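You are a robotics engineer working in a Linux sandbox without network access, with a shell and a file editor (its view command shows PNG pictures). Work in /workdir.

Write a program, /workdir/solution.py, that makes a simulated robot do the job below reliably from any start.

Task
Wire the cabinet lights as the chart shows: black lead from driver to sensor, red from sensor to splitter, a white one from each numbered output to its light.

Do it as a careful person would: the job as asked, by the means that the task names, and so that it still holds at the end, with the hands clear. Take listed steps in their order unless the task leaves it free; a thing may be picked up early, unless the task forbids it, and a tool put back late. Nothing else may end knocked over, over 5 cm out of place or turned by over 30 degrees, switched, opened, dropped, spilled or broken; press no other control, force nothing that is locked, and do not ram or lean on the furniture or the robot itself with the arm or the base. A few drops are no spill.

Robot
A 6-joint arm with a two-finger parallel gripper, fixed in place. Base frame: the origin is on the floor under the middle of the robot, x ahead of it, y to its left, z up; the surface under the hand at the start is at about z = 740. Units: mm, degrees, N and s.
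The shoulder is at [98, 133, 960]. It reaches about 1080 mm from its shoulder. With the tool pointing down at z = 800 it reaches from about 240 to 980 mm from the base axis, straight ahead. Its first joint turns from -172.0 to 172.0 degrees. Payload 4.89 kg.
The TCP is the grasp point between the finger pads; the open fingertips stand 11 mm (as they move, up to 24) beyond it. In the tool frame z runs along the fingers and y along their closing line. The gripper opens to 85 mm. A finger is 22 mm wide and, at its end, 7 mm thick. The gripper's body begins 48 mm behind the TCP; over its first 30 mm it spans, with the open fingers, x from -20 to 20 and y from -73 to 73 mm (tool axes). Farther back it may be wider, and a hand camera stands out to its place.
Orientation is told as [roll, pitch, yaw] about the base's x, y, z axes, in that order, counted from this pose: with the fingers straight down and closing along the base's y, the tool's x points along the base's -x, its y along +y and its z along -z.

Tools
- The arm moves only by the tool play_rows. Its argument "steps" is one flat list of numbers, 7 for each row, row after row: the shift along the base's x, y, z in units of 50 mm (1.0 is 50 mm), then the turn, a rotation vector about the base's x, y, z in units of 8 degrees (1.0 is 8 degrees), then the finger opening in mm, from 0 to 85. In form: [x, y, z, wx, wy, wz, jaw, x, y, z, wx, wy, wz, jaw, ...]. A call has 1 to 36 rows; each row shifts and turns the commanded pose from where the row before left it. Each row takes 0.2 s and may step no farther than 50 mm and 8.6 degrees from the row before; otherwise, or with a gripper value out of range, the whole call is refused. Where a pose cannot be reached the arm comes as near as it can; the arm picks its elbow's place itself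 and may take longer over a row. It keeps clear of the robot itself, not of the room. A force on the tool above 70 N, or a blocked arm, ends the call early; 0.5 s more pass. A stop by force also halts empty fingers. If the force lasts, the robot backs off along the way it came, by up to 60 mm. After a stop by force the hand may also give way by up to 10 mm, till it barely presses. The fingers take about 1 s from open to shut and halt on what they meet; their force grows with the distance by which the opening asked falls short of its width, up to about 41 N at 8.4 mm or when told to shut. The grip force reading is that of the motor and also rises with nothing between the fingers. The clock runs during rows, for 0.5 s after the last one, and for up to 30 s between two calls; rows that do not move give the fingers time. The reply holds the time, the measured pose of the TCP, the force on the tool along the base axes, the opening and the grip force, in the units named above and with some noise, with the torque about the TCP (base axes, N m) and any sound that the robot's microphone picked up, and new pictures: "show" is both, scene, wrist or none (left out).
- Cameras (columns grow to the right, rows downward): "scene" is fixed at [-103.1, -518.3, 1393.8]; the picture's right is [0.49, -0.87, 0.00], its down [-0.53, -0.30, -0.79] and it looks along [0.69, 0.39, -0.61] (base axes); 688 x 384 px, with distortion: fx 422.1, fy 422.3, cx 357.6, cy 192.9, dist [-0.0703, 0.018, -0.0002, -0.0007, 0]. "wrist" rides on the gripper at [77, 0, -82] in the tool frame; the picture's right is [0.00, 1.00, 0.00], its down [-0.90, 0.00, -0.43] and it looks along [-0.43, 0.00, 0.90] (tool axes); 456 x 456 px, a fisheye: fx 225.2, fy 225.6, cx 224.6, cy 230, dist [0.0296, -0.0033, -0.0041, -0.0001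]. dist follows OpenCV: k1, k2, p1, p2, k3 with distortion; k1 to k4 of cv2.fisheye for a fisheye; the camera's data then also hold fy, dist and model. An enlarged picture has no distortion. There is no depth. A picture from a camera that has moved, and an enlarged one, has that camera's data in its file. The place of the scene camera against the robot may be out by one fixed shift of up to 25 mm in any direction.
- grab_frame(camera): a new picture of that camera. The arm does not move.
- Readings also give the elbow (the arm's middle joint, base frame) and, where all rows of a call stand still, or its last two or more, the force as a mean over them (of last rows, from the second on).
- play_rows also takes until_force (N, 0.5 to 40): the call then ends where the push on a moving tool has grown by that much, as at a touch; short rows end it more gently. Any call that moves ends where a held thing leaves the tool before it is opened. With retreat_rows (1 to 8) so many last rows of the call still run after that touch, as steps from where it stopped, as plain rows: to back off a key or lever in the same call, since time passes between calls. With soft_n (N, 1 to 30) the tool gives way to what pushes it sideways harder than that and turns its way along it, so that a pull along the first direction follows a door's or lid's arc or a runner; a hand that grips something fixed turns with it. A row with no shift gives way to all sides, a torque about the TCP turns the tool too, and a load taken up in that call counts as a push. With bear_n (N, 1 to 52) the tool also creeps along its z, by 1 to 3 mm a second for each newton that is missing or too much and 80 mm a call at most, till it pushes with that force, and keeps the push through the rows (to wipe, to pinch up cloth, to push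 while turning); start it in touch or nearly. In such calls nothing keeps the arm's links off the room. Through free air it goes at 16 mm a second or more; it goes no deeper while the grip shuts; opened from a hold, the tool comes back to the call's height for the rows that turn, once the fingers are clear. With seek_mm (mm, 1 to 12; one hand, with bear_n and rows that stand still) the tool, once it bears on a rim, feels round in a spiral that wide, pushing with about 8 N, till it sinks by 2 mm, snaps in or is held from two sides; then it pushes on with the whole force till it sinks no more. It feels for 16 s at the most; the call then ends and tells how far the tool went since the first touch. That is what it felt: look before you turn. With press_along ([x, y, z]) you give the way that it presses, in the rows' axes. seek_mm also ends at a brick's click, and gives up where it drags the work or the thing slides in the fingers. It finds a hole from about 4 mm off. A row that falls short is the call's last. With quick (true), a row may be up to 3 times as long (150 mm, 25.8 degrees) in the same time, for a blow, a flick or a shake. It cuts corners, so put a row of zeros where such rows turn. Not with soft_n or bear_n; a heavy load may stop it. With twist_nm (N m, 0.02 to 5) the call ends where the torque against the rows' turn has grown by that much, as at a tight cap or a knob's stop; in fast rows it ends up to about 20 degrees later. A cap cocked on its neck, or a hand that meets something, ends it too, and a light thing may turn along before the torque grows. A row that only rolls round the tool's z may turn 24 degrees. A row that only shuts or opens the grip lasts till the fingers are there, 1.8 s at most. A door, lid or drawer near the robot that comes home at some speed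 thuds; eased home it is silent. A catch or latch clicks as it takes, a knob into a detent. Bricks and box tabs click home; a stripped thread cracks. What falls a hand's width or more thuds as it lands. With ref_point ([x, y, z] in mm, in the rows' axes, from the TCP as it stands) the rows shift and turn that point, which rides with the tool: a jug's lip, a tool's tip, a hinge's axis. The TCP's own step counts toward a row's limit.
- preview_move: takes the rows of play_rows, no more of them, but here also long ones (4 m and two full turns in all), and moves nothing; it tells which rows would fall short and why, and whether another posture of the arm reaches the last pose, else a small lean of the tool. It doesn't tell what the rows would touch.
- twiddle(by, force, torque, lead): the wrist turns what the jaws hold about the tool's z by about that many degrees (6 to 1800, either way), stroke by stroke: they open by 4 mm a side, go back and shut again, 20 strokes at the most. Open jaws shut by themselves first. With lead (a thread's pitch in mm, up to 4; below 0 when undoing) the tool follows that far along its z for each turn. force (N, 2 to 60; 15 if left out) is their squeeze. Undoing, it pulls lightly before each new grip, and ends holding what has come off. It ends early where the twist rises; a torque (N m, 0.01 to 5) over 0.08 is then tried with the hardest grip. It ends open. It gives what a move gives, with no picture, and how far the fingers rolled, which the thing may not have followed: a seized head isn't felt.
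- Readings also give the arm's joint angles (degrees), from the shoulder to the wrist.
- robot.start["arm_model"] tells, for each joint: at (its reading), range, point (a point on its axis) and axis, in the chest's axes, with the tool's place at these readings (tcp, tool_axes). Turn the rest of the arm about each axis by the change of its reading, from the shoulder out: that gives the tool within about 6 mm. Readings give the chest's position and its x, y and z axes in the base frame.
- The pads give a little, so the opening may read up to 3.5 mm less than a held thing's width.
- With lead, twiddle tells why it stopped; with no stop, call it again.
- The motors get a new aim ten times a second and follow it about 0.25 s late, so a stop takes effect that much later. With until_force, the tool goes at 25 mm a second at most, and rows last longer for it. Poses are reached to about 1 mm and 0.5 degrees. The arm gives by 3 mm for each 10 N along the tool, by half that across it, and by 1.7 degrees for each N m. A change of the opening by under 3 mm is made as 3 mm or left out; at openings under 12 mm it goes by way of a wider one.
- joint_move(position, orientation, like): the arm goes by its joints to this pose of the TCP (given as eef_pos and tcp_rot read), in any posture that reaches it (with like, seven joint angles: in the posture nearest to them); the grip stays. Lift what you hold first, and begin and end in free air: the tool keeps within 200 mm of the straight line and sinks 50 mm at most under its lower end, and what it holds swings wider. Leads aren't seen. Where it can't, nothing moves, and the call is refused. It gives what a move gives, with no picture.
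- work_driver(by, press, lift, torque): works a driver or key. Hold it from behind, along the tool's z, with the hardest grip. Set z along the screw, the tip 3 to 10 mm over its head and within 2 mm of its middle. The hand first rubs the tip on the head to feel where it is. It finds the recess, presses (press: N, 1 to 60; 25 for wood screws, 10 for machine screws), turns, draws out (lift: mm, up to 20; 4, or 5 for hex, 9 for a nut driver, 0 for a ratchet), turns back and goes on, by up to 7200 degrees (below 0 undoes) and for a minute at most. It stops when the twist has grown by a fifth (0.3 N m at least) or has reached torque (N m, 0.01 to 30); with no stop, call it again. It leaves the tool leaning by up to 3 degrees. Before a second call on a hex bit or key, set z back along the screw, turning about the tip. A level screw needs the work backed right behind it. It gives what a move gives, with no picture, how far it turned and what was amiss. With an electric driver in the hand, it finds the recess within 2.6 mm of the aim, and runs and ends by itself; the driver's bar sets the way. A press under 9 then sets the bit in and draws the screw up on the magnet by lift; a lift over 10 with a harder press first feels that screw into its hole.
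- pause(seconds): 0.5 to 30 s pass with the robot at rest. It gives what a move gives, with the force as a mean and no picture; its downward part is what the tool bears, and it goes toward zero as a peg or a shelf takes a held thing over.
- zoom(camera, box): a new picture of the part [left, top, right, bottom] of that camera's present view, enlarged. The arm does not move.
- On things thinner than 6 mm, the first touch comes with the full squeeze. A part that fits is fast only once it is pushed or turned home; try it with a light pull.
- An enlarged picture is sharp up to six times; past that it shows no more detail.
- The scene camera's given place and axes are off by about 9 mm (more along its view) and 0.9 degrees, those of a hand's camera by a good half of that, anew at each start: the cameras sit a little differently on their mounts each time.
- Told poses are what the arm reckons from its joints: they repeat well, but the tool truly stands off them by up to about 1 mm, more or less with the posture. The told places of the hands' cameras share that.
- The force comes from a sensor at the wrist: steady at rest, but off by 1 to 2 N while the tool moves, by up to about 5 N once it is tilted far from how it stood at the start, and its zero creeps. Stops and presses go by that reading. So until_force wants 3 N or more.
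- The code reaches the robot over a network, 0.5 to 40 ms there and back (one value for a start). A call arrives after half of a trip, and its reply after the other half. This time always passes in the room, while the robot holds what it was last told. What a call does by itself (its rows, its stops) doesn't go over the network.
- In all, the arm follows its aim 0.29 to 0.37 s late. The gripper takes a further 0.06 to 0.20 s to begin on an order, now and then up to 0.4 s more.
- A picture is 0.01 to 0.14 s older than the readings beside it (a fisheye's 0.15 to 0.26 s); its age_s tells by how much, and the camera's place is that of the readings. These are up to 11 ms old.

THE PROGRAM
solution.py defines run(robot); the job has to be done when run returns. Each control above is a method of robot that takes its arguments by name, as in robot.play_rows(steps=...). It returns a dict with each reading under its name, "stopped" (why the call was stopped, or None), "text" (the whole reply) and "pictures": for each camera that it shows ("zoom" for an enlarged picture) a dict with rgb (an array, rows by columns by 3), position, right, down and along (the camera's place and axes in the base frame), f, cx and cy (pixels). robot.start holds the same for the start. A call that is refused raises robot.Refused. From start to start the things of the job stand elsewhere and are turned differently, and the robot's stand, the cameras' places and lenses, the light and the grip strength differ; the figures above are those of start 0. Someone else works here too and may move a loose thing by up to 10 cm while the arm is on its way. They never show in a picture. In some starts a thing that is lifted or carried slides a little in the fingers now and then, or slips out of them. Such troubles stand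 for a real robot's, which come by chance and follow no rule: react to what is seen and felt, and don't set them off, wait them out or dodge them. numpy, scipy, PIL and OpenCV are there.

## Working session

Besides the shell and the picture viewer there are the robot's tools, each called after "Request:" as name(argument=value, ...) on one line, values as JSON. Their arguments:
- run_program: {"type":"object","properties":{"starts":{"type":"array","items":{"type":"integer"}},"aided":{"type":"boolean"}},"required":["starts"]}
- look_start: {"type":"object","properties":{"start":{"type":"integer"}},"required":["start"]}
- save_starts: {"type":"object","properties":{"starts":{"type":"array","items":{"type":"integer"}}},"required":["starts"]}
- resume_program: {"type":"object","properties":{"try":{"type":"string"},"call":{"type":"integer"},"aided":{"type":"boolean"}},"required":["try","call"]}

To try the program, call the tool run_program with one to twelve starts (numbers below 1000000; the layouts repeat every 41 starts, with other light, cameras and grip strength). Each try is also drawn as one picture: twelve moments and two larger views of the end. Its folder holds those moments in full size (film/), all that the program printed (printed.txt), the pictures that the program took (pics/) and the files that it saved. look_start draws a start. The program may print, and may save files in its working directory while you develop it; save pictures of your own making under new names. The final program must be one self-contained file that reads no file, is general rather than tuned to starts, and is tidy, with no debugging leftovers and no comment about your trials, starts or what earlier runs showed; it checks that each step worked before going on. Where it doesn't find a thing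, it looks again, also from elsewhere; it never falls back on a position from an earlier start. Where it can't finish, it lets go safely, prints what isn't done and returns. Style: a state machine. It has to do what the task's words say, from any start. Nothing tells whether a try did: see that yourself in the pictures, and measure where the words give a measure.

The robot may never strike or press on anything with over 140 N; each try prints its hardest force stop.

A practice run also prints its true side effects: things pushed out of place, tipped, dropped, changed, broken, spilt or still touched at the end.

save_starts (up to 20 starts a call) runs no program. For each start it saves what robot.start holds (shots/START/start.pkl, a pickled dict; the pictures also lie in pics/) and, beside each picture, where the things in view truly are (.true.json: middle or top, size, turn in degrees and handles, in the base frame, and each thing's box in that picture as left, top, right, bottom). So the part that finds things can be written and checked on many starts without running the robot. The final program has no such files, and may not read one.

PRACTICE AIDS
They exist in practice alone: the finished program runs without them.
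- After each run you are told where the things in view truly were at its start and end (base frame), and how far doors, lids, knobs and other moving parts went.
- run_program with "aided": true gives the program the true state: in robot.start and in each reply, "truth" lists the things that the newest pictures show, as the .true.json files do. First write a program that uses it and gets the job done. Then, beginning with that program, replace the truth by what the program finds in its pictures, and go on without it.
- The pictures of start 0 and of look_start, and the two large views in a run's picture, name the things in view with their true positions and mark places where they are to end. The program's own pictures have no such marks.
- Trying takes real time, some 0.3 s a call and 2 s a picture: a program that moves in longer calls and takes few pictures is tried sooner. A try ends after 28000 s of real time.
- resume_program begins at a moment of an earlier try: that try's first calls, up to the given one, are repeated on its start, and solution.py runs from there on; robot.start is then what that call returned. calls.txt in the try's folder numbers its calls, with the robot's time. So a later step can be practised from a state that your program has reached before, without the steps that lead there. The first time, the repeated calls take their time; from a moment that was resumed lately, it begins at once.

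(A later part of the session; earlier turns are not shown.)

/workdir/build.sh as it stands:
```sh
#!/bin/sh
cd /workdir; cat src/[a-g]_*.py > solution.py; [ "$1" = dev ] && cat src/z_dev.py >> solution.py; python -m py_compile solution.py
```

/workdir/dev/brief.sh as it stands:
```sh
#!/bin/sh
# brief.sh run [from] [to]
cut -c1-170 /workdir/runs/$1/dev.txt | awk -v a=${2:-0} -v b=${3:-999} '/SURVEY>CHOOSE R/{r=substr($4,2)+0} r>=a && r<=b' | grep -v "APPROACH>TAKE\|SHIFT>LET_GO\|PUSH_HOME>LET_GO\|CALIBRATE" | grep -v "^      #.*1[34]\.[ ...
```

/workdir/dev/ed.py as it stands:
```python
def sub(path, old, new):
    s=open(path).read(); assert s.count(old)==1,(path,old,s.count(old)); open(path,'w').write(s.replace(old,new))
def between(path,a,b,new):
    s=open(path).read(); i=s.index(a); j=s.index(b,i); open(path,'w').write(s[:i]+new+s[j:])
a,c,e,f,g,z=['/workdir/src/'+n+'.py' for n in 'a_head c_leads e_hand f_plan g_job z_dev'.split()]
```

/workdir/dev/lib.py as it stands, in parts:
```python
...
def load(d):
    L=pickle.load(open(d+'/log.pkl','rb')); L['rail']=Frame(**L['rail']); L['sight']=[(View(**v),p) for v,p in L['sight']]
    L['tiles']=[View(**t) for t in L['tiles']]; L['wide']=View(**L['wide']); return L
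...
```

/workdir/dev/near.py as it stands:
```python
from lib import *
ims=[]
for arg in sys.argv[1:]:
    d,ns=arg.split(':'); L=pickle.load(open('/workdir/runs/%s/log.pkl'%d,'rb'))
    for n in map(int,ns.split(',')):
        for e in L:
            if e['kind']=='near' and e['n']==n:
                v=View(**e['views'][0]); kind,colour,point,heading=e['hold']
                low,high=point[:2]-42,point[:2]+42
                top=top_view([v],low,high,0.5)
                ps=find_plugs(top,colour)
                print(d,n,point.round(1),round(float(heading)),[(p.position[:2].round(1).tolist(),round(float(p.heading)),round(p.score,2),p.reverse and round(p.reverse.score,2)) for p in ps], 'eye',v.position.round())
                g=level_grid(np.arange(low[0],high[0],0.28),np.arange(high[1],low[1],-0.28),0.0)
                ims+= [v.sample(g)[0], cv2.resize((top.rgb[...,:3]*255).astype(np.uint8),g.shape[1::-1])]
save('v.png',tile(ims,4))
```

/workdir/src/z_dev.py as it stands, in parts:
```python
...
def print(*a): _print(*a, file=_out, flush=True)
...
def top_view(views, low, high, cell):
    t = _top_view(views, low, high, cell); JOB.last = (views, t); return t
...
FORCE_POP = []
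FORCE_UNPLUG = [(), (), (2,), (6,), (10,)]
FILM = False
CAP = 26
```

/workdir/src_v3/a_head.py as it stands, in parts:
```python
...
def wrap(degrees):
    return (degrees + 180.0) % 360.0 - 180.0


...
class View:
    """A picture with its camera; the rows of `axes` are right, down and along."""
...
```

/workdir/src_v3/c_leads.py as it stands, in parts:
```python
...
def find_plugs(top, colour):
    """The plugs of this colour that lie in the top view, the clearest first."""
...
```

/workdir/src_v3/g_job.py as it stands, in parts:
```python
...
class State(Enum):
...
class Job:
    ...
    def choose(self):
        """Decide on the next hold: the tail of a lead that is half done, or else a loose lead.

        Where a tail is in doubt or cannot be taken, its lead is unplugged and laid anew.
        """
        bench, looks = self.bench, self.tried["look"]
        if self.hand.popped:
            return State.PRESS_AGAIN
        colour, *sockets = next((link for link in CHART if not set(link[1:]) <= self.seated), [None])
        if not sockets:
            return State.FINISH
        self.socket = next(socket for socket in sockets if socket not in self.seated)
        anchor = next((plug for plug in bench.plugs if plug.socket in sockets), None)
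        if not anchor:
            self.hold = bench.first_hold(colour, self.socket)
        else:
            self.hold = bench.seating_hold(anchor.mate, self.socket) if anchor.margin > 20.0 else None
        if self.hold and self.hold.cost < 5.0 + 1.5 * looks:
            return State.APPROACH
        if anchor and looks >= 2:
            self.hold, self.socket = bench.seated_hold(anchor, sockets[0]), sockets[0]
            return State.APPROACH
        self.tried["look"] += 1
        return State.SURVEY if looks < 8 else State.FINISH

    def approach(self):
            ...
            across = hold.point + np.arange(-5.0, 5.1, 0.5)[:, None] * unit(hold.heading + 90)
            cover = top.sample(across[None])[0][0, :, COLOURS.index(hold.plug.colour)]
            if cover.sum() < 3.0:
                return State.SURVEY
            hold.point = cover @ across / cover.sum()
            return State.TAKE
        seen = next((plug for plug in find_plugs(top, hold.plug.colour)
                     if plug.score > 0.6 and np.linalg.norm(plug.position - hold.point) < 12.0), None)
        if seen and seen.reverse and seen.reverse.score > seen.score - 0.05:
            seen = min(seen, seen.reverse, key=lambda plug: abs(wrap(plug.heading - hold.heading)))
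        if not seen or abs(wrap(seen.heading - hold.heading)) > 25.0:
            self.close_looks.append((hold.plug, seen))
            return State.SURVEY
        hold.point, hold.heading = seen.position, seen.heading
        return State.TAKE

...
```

View /workdir/dev/v.png

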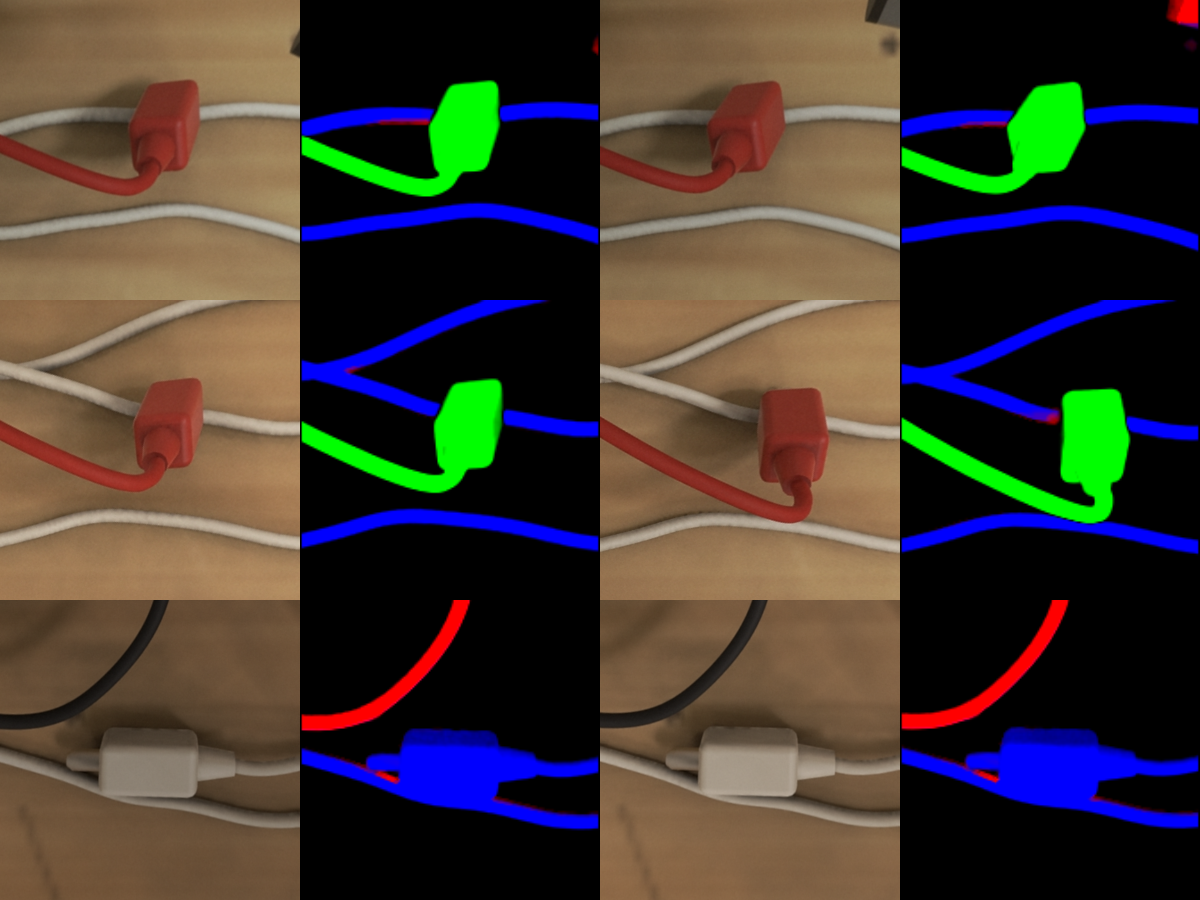

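```bash
cd /workdir; dev/brief.sh 024_start174 8 17 | cut -c1-420; awk '/SURVEY>CHOOSE R9 /,/SURVEY>CHOOSE R11 /' runs/024_start174/dev.txt | cut -c1-170
```

```text
#266 453s R8 b*/0 r*/0 w*/0 w0.86/124 w0.85/123 w0.70/115 ; light 3 | flanks w [765. -23.] h1 c2.8 j20 g1.0 a-2,0 (0, 18, -22) ; TAKE>HOIST w14.0 z32.1 ; HOIST>LAY exp [185, -215] hang [90, 0, -45] ; #309 [619.8 -23.8 63.3] [ 1.6 -20.5 1.1] 14.0 snap 
#319 554s R9 b*/0 r*/0 w*/0 w0.86/123 w0.65/110 w0.91/119 ; output 3 | flanks w [ 179. -190.] h-160 c2.1 j26 g5.5 a-2,0 ; TAKE>SWING w14.0 z28.8 ; #347 [ 179.9 -188.4 35. ] [-0.5 -1. 2.2] 14.0 2: touch was asked ; #348 [ 179.7 -188.4 34.9] [-0.3 -1.1 1.3] 14.0 2: touch was asked
#356 633s R10 b*/0 r*/0 w*/0 w0.86/123 w0.65/111 w0.77/110 ; output 3 | flanks w [ 183. -186.] h-168 c3.3 j26 g5.5 a-2,0 ; TAKE>SWING w14.0 z28.6 ; #384 [ 184.6 -184.6 38. ] [-1. -1.6 2. ] 14.0 2: touch was asked ; #385 [ 185.2 -185.6 38.1] [-0.8 -1.2 2.1] 14.0 3: touch was asked
#393 710s R11 b*/0 r*/0 w*/0 w0.86/123 w0.66/111 w0.81/113 ; output 3 | flanks w [ 186. -187.] h-172 c4.6 j26 g5.5 a-5,0 ; TAKE>SWING w14.0 z29.4 ; #421 [ 190.3 -186.1 42.3] [-0.6 -1.7 3.4] 14.0 2: touch was asked ; #422 [ 190.5 -186.4 42.5] [-0.3 -1.9 2.8] 14.0 2: touch was asked
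#430 787s R12 b*/0 r*/0 w*/0 w0.86/123 w0.66/111 w0.89/118 ; CHOOSE>SURVEY LOOK c6.3
#435 794s R13 b*/0 r*/0 w*/0 w0.91/125 w0.58/104 w0.86/114 ; output 3 | flanks w [ 188. -189.] h-179 c5.9 j26 g5.5 a-8,0 ; TAKE>SWING w14.0 z30.0 ; #463 [ 192.2 -189.3 41.5] [-0.7 -1.1 3.4] 14.0 2: touch was asked ; #464 [ 192.5 -189.6 41.6] [-0.4 -1. 3.3] 14.0 2: touch was asked
#472 871s R14 b*/0 r*/0 w*/0 w0.90/125 w0.58/103 w0.83/113 ; CHOOSE>SURVEY LOOK c7.5
#477 879s R15 b*/0 r*/0 w*/0 w0.73/116 w0.70/17 w0.79/23 ; output 3 | flanks w [ 185. -190.] h170 c6.9 j26 g5.5 a-2,0 ; TAKE>SWING w14.0 z30.4
#514 957s R16 b*/0 r*/0 w*/0 w0.71/114 w0.74/117 w0.85/117 ; light 3 UNPLUG | flanks w [620. -13.] h90 c0.0 j26 g0.0 a-4,0 ; TAKE>UNPLUG w14.0 z55.6 ; #519 [619.7 -71.6 55.1] [ 0.1 -0.1 0.4] 14.0 pop  ; HOIST>LAY exp [245, -215] hang [90, 0, -30] ; #553 [620.4 -16.1 55.8] [ 1.8 -17.2 4.4] 14.0 snap 
#563 1053s R17 b*/0 r*/0 w*/0 w0.86/66 w0.63/62 w0.95/107 ; output 3 | flanks w [ 275. -163.] h-98 c0.4 j26 g2.0 a-2,0 ; TAKE>SWING w14.0 z25.4 ; #579 [325.4 -15. 55.4] [ -1. -13.7 2.9] 14.0 snap 
#319 554s SURVEY>CHOOSE R9 b*/0 r*/0 w*/0 w0.86/123 w0.65/110 w0.91/119
#319 554s CHOOSE>APPROACH output 3 | flanks w [ 179. -190.] h-160 c2.1 j26 g5.5 a-2,0 
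#321 563s APPROACH>TAKE [ 179.2 -189.6] h-160
#324 569s TAKE>SWING w14.0 z28.8
      #330 [326.  -39.2  61. ] [-0.4 -0.6  0.8] 14.0   
      #331 [325.5 -31.5  58.9] [-0.  -1.1 -0.1] 14.0   
      #332 [324.6 -30.9  58.9] [ 0.2 -1.4  0.6] 14.0   
      #333 [324.6 -21.3  59. ] [-0.5 -6.3  1.3] 14.0   
      #334 [324.6 -21.1  59.3] [  1.2 -25.3   7.5] 14.0   
      #335 [324.5 -21.   59.4] [  3.2 -32.6   8.9] 14.0   
      #336 [324.2 -20.7  59.3] [  3.  -39.8   9.8] 14.0   
      #337 [324.2 -18.4  57.1] [  0.4 -43.6   6.5] 14.0   
      #338 [324.1 -15.9  55.1] [  1.9 -43.5   2.6] 14.0   
      #339 [324.3 -13.   53.3] [  1.3 -42.4  -2.2] 14.0   
      #340 [324.1 -10.1  51.4] [  0.  -41.4  -5.7] 14.0   
      #341 [324.1 -10.   51.5] [ -0.2 -49.8  -4.7] 14.0   
      #342 [325.1 -80.   59.9] [-0.5 -0.3  0.9] 14.0   
#342 604s PUSH_HOME>LET_GO 
      #347 [ 179.9 -188.4   35. ] [-0.5 -1.   2.2] 14.0  stopped in row 2: touch was asked; the commanded pose now lies on the row's line, as far a 
      #348 [ 179.7 -188.4   34.9] [-0.3 -1.1  1.3] 14.0  stopped in row 2: touch was asked; the commanded pose now lies on the row's line, as far a 
#356 633s SURVEY>CHOOSE R10 b*/0 r*/0 w*/0 w0.86/123 w0.65/111 w0.77/110
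#356 633s CHOOSE>APPROACH output 3 | flanks w [ 183. -186.] h-168 c3.3 j26 g5.5 a-2,0 
#358 642s APPROACH>TAKE [ 182.6 -185.6] h-168
#361 648s TAKE>SWING w14.0 z28.6
      #367 [324.9 -38.   60.4] [-0.1 -1.4  0.3] 14.0   
      #368 [325.7 -30.3  59.3] [ 0.2 -1.3  0.2] 14.0   
      #369 [326.7 -29.4  59.3] [-0.4 -0.7  0.1] 14.0   
      #370 [325.8 -20.9  58.3] [ 0.3 -9.1  1.8] 14.0   
      #371 [325.8 -20.7  58.5] [  1.2 -24.9   5.6] 14.0   
      #372 [325.8 -20.6  58.6] [  2.  -34.7   9.2] 14.0   
      #373 [325.7 -18.9  57.1] [  3.1 -40.7   7.4] 14.0   
      #374 [325.5 -17.5  55.8] [  2.3 -43.7   4.4] 14.0   
      #375 [325.6 -14.8  54.2] [  0.7 -42.2   0.6] 14.0   
      #376 [325.5 -11.7  52.3] [  1.5 -41.9  -3.4] 14.0   
      #377 [325.5 -10.3  51.3] [  1.8 -46.1  -5. ] 14.0   
      #378 [325.5 -10.2  51.3] [  2.3 -53.6  -4.1] 14.0   
      #379 [326.2 -79.3  58.7] [-0.1 -0.8  0. ] 14.0   
#379 682s PUSH_HOME>LET_GO 
      #384 [ 184.6 -184.6   38. ] [-1.  -1.6  2. ] 14.0  stopped in row 2: touch was asked; the commanded pose now lies on the row's line, as far a 
      #385 [ 185.2 -185.6   38.1] [-0.8 -1.2  2.1] 14.0  stopped in row 3: touch was asked; the commanded pose now lies on the row's line, as far a 
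#393 710s SURVEY>CHOOSE R11 b*/0 r*/0 w*/0 w0.86/123 w0.66/111 w0.81/113
```

```bash
cd /workdir/dev; cat > nearstat.py <<'E'
from lib import *
import os
rows=[]
for d in sorted(glob.glob('/workdir/runs/02[34]_*')):
    if not os.path.exists(d+'/log.pkl'): continue
    L=pickle.load(open(d+'/log.pkl','rb')); last=None
    for e in L:
        if e['kind']=='survey': last=e
        if e['kind']=='near' and e['hold'][0]!='CABLE':
            v=View(**e['views'][0]); kind,colour,point,heading=e['hold']
            top=top_view([v],point[:2]-42,point[:2]+42,0.5)
            ps=[p for p in find_plugs(top,colour) if np.linalg.norm(p.position-point)<12]
            s=min([p for p in last['plugs'] if p[0]==colour],key=lambda p:np.linalg.norm(p[2]-point))
            if not ps: print(os.path.basename(d),e['n'],'none'); continue
            p=ps[0]; dh=abs(wrap(p.heading-s[3])); gap=p.score-(p.reverse.score if p.reverse else -1)
            rows.append((p.score,gap,dh))
            if dh>15 or gap<0.15 or p.score<0.75: print(os.path.basename(d),e['n'],colour,'score %.2f gap %.2f dh %.0f | survey %.2f margin %.0f'%(p.score,gap,dh,s[4],s[7]))
print(len(rows))
E
python nearstat.py
```

```text
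023_start178 2 black score 0.70 gap 1.70 dh 4 | survey 0.77 margin 116
023_start178 12 white score 0.84 gap 0.03 dh 10 | survey 0.90 margin 59
023_start193 1 black score 0.74 gap 1.74 dh 4 | survey 0.83 margin 111
024_start167 4 red score 0.47 gap 0.01 dh 156 | survey 0.84 margin 121
024_start167 5 red score 0.48 gap 0.00 dh 156 | survey 0.42 margin 100
024_start167 7 red score 0.53 gap 0.14 dh 36 | survey 0.20 margin 87
024_start167 8 red score 0.51 gap 0.12 dh 38 | survey 0.10 margin 82
024_start167 10 red score 0.54 gap 0.08 dh 25 | survey 0.06 margin 81
024_start167 14 white score 0.87 gap 0.10 dh 0 | survey 0.92 margin 121
024_start169 4 red score 0.47 gap 0.00 dh 152 | survey 0.88 margin 123
024_start169 5 red score 0.60 gap 0.10 dh 32 | survey 0.44 margin 101
024_start169 6 red score 0.47 gap 0.00 dh 156 | survey 0.22 margin 90
024_start169 8 red score 0.51 gap 0.16 dh 36 | survey 0.11 margin 83
024_start169 9 none
024_start172 9 white score 0.83 gap 0.08 dh 6 | survey 0.76 margin 114
024_start173 7 white score 0.76 gap 0.05 dh 180 | survey 0.80 margin 21
024_start173 10 white score 0.77 gap 0.07 dh 180 | survey 0.82 margin 35
024_start173 11 white score 0.95 gap 1.95 dh 179 | survey 0.81 margin 83
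024_start173 12 white score 0.70 gap 0.02 dh 168 | survey 0.75 margin 51
024_start174 9 white score 0.91 gap 0.14 dh 0 | survey 0.91 margin 119
024_start174 10 white score 0.82 gap 0.02 dh 174 | survey 0.77 margin 110
024_start174 11 white score 0.80 gap 0.01 dh 2 | survey 0.81 margin 113
261
```

```bash
cd /workdir/dev; python near.py 024_start174:9,10,11,13 024_start173:11,12 023_start178:12 024_start172:9; ./brief.sh 024_start173 6 16 | cut -c1-400
```

```text
024_start174 9 [ 179.2 -189.6    7. ] -160 [([179.3, -189.7], -160, 0.91, 0.77)] eye [ 251. -165.  182.]
024_start174 10 [ 182.6 -185.6    7. ] -168 [([183.2, -186.1], 19, 0.82, 0.8)] eye [ 257. -173.  184.]
024_start174 11 [ 185.9 -186.     7. ] -175 [([185.7, -186.0], -175, 0.8, 0.79)] eye [ 263. -180.  183.]
024_start174 13 [ 185.4 -188.6    7. ] 178 [([185.2, -188.4], 178, 0.86, 0.64), ([142.9, -220.6], 2, 0.63, None)] eye [ 269. -190.  184.]
024_start173 11 [  77.7 -138.4    7. ] -4 [([78.9, -134.4], 178, 0.95, None)] eye [  70. -223.  200.]
024_start173 12 [ 615.3 -162.9    7. ] -9 [([614.5, -165.0], -175, 0.7, 0.68)] eye [543. -90. 188.]
023_start178 12 [ 210.5 -149.6    7. ] -178 [([210.4, -149.6], -178, 0.84, 0.82)] eye [ 348. -173.  141.]
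024_start172 9 [ 277.8 -175.1    7. ] 161 [([277.7, -175.2], 161, 0.83, 0.75)] eye [ 362. -199.  194.]

#199 336s R6 b*/0 r*/0 w0.81/120 w0.93/126 w0.82/120 w0.96/126 ; output 4 | flanks w [ 284. -177.] h171 c0.9 j26 g5.5 a-2,0 ; TAKE>SWING w14.0 z29.4 ; #215 [360.6 -14.8 59.4] [ -1.1 -14.2 1.6] 14.0 snap 
#225 378s R7 b*/0 r*/0 w*/0 w0.75/21 w0.93/126 w0.81/40 ; light 3 RELAY | ends w [ 78. -135.] h176 c2.3 j36 g9.0 a0,0 (90, 0, 0) ; APPROACH>SURVEY [ 78.1 -134.7] h176
#232 396s R8 b*/0 r*/0 w*/0 w0.65/72 w0.93/121 w0.82/41 ; light 3 | flanks w [ 165. -218.] h-178 c0.4 j26 g2.0 a-2,0 ; TAKE>HOIST w14.0 z25.5 ; HOIST>LAY exp [200, -215] hang [90, 0, -30] ; #272 [619.5 -15.6 55.4] [ 0.4 -18.2 2.4] 14.0 snap 
#282 489s R9 b*/0 r*/0 w*/0 w0.75/48 w0.93/126 w0.95/123 ; output 3 | flanks w [ 224. -218.] h176 c0.4 j26 g2.0 a-2,0 ; TAKE>SWING w14.0 z26.3 ; #297 [324.5 -15.5 56.6] [ 1.1 -9. 2. ] 14.0 snap 
#307 532s R10 b*/0 r*/0 w*/0 w*/0 w0.75/35 w0.92/119 ; light 2 RELAY | ends w [ 78. -135.] h176 c2.5 j36 g9.0 a0,0 (90, 0, 0) ; APPROACH>SURVEY [ 78.2 -135. ] h176
#314 550s R11 b*/0 r*/0 w*/0 w*/0 w0.75/83 w0.92/118 ; light 2 RELAY | ends w [ 78. -138.] h-4 c3.7 j36 g9.0 a0,-3 (90, 0, 0) ; APPROACH>SURVEY [ 77.7 -138.4] h-4
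#321 560s R12 b*/0 r*/0 w*/0 w*/0 w0.75/51 w0.92/125 ; light 2 | flanks w [ 618. -161.] h-8 c4.7 j26 g1.0 a-2,0 (0, -18, 0) ; TAKE>HOIST w15.2 z30.5 ; HOIST>LAY exp [100, -200] hang [105, 0, -45] ; #364 [534.9 -10.4 62. ] [ 1.1 -16.6 4.6] 14.4 snap 
#374 660s R13 b*/0 r*/0 w*/0 w*/0 w0.80/69 w0.94/69 ; output 2 | flanks w [ 84. -152.] h172 c0.8 j20 g2.0 a-2,0 ; TAKE>SWING w14.0 z26.4 ; #390 [288.6 -14.1 56.6] [ 3.5 -12.3 2.4] 14.0 snap 
#400 706s R14 b*/0 r*/0 w*/0 w*/0 w*/0 w0.79/119 ; light 1 | flanks w [ 541. -212.] h-50 c0.4 j26 g2.0 a-2,0 ; TAKE>HOIST w14.0 z26.8 ; HOIST>LAY exp [15, -200] hang [120, 12, -45] ; #442 [449.6 -15. 56.7] [ 1.3 -14.9 1. ] 14.0 snap 
#452 803s R15 b*/0 r*/0 w*/0 w*/0 w*/0 w0.95/126 ; output 1 | flanks w [ 6. -191.] h-170 c0.4 j26 g2.0 a-2,0 ; TAKE>SWING w14.0 z25.8 ; #468 [252.6 -15. 56.1] [ 1.9 -16.3 3.2] 14.0 snap 
#478 851s R16 b*/0 r*/0 w*/0 w*/0 w*/0 w*/0 ; CHOOSE>FINISH ;END seated 12 rounds 16
```

View /workdir/dev/v.png

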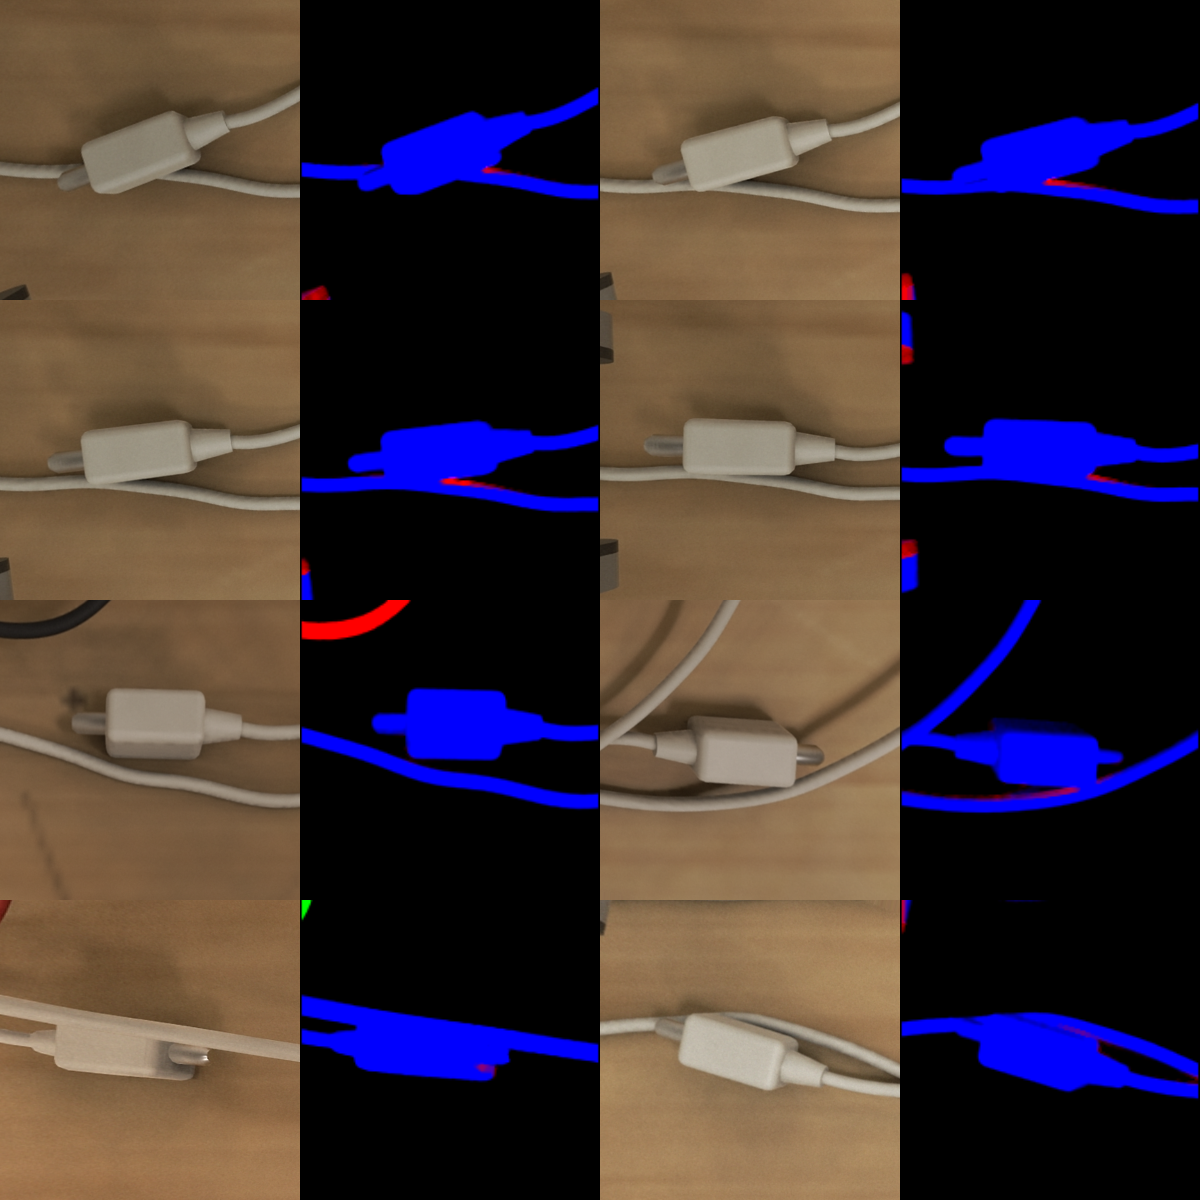

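```bash
cd /workdir; python - <<'E'
exec(open('dev/ed.py').read())
sub(g,"""        if self.hold and self.hold.cost < 5.0 + 1.5 * looks:
            return State.APPROACH
        if anchor and looks >= 2:
""","""        stuck = anchor and len(self.attempts) % 3 == 2
        if self.hold and self.hold.cost < 5.0 + 1.5 * looks and not stuck:
            return State.APPROACH
        if stuck or anchor and looks >= 2:
""")
sub(g,"seen.reverse.score > seen.score - 0.05","seen.reverse.score > seen.score - 0.12")
sub(z,"FORCE_UNPLUG = [(), (), (2,), (6,), (10,)]","FORCE_UNPLUG = [()]")
sub(z,"CAP = 26","CAP = 34")
E
./build.sh dev; python -c "import solution"; rm -f dev.txt
```

```text
(no output)
```

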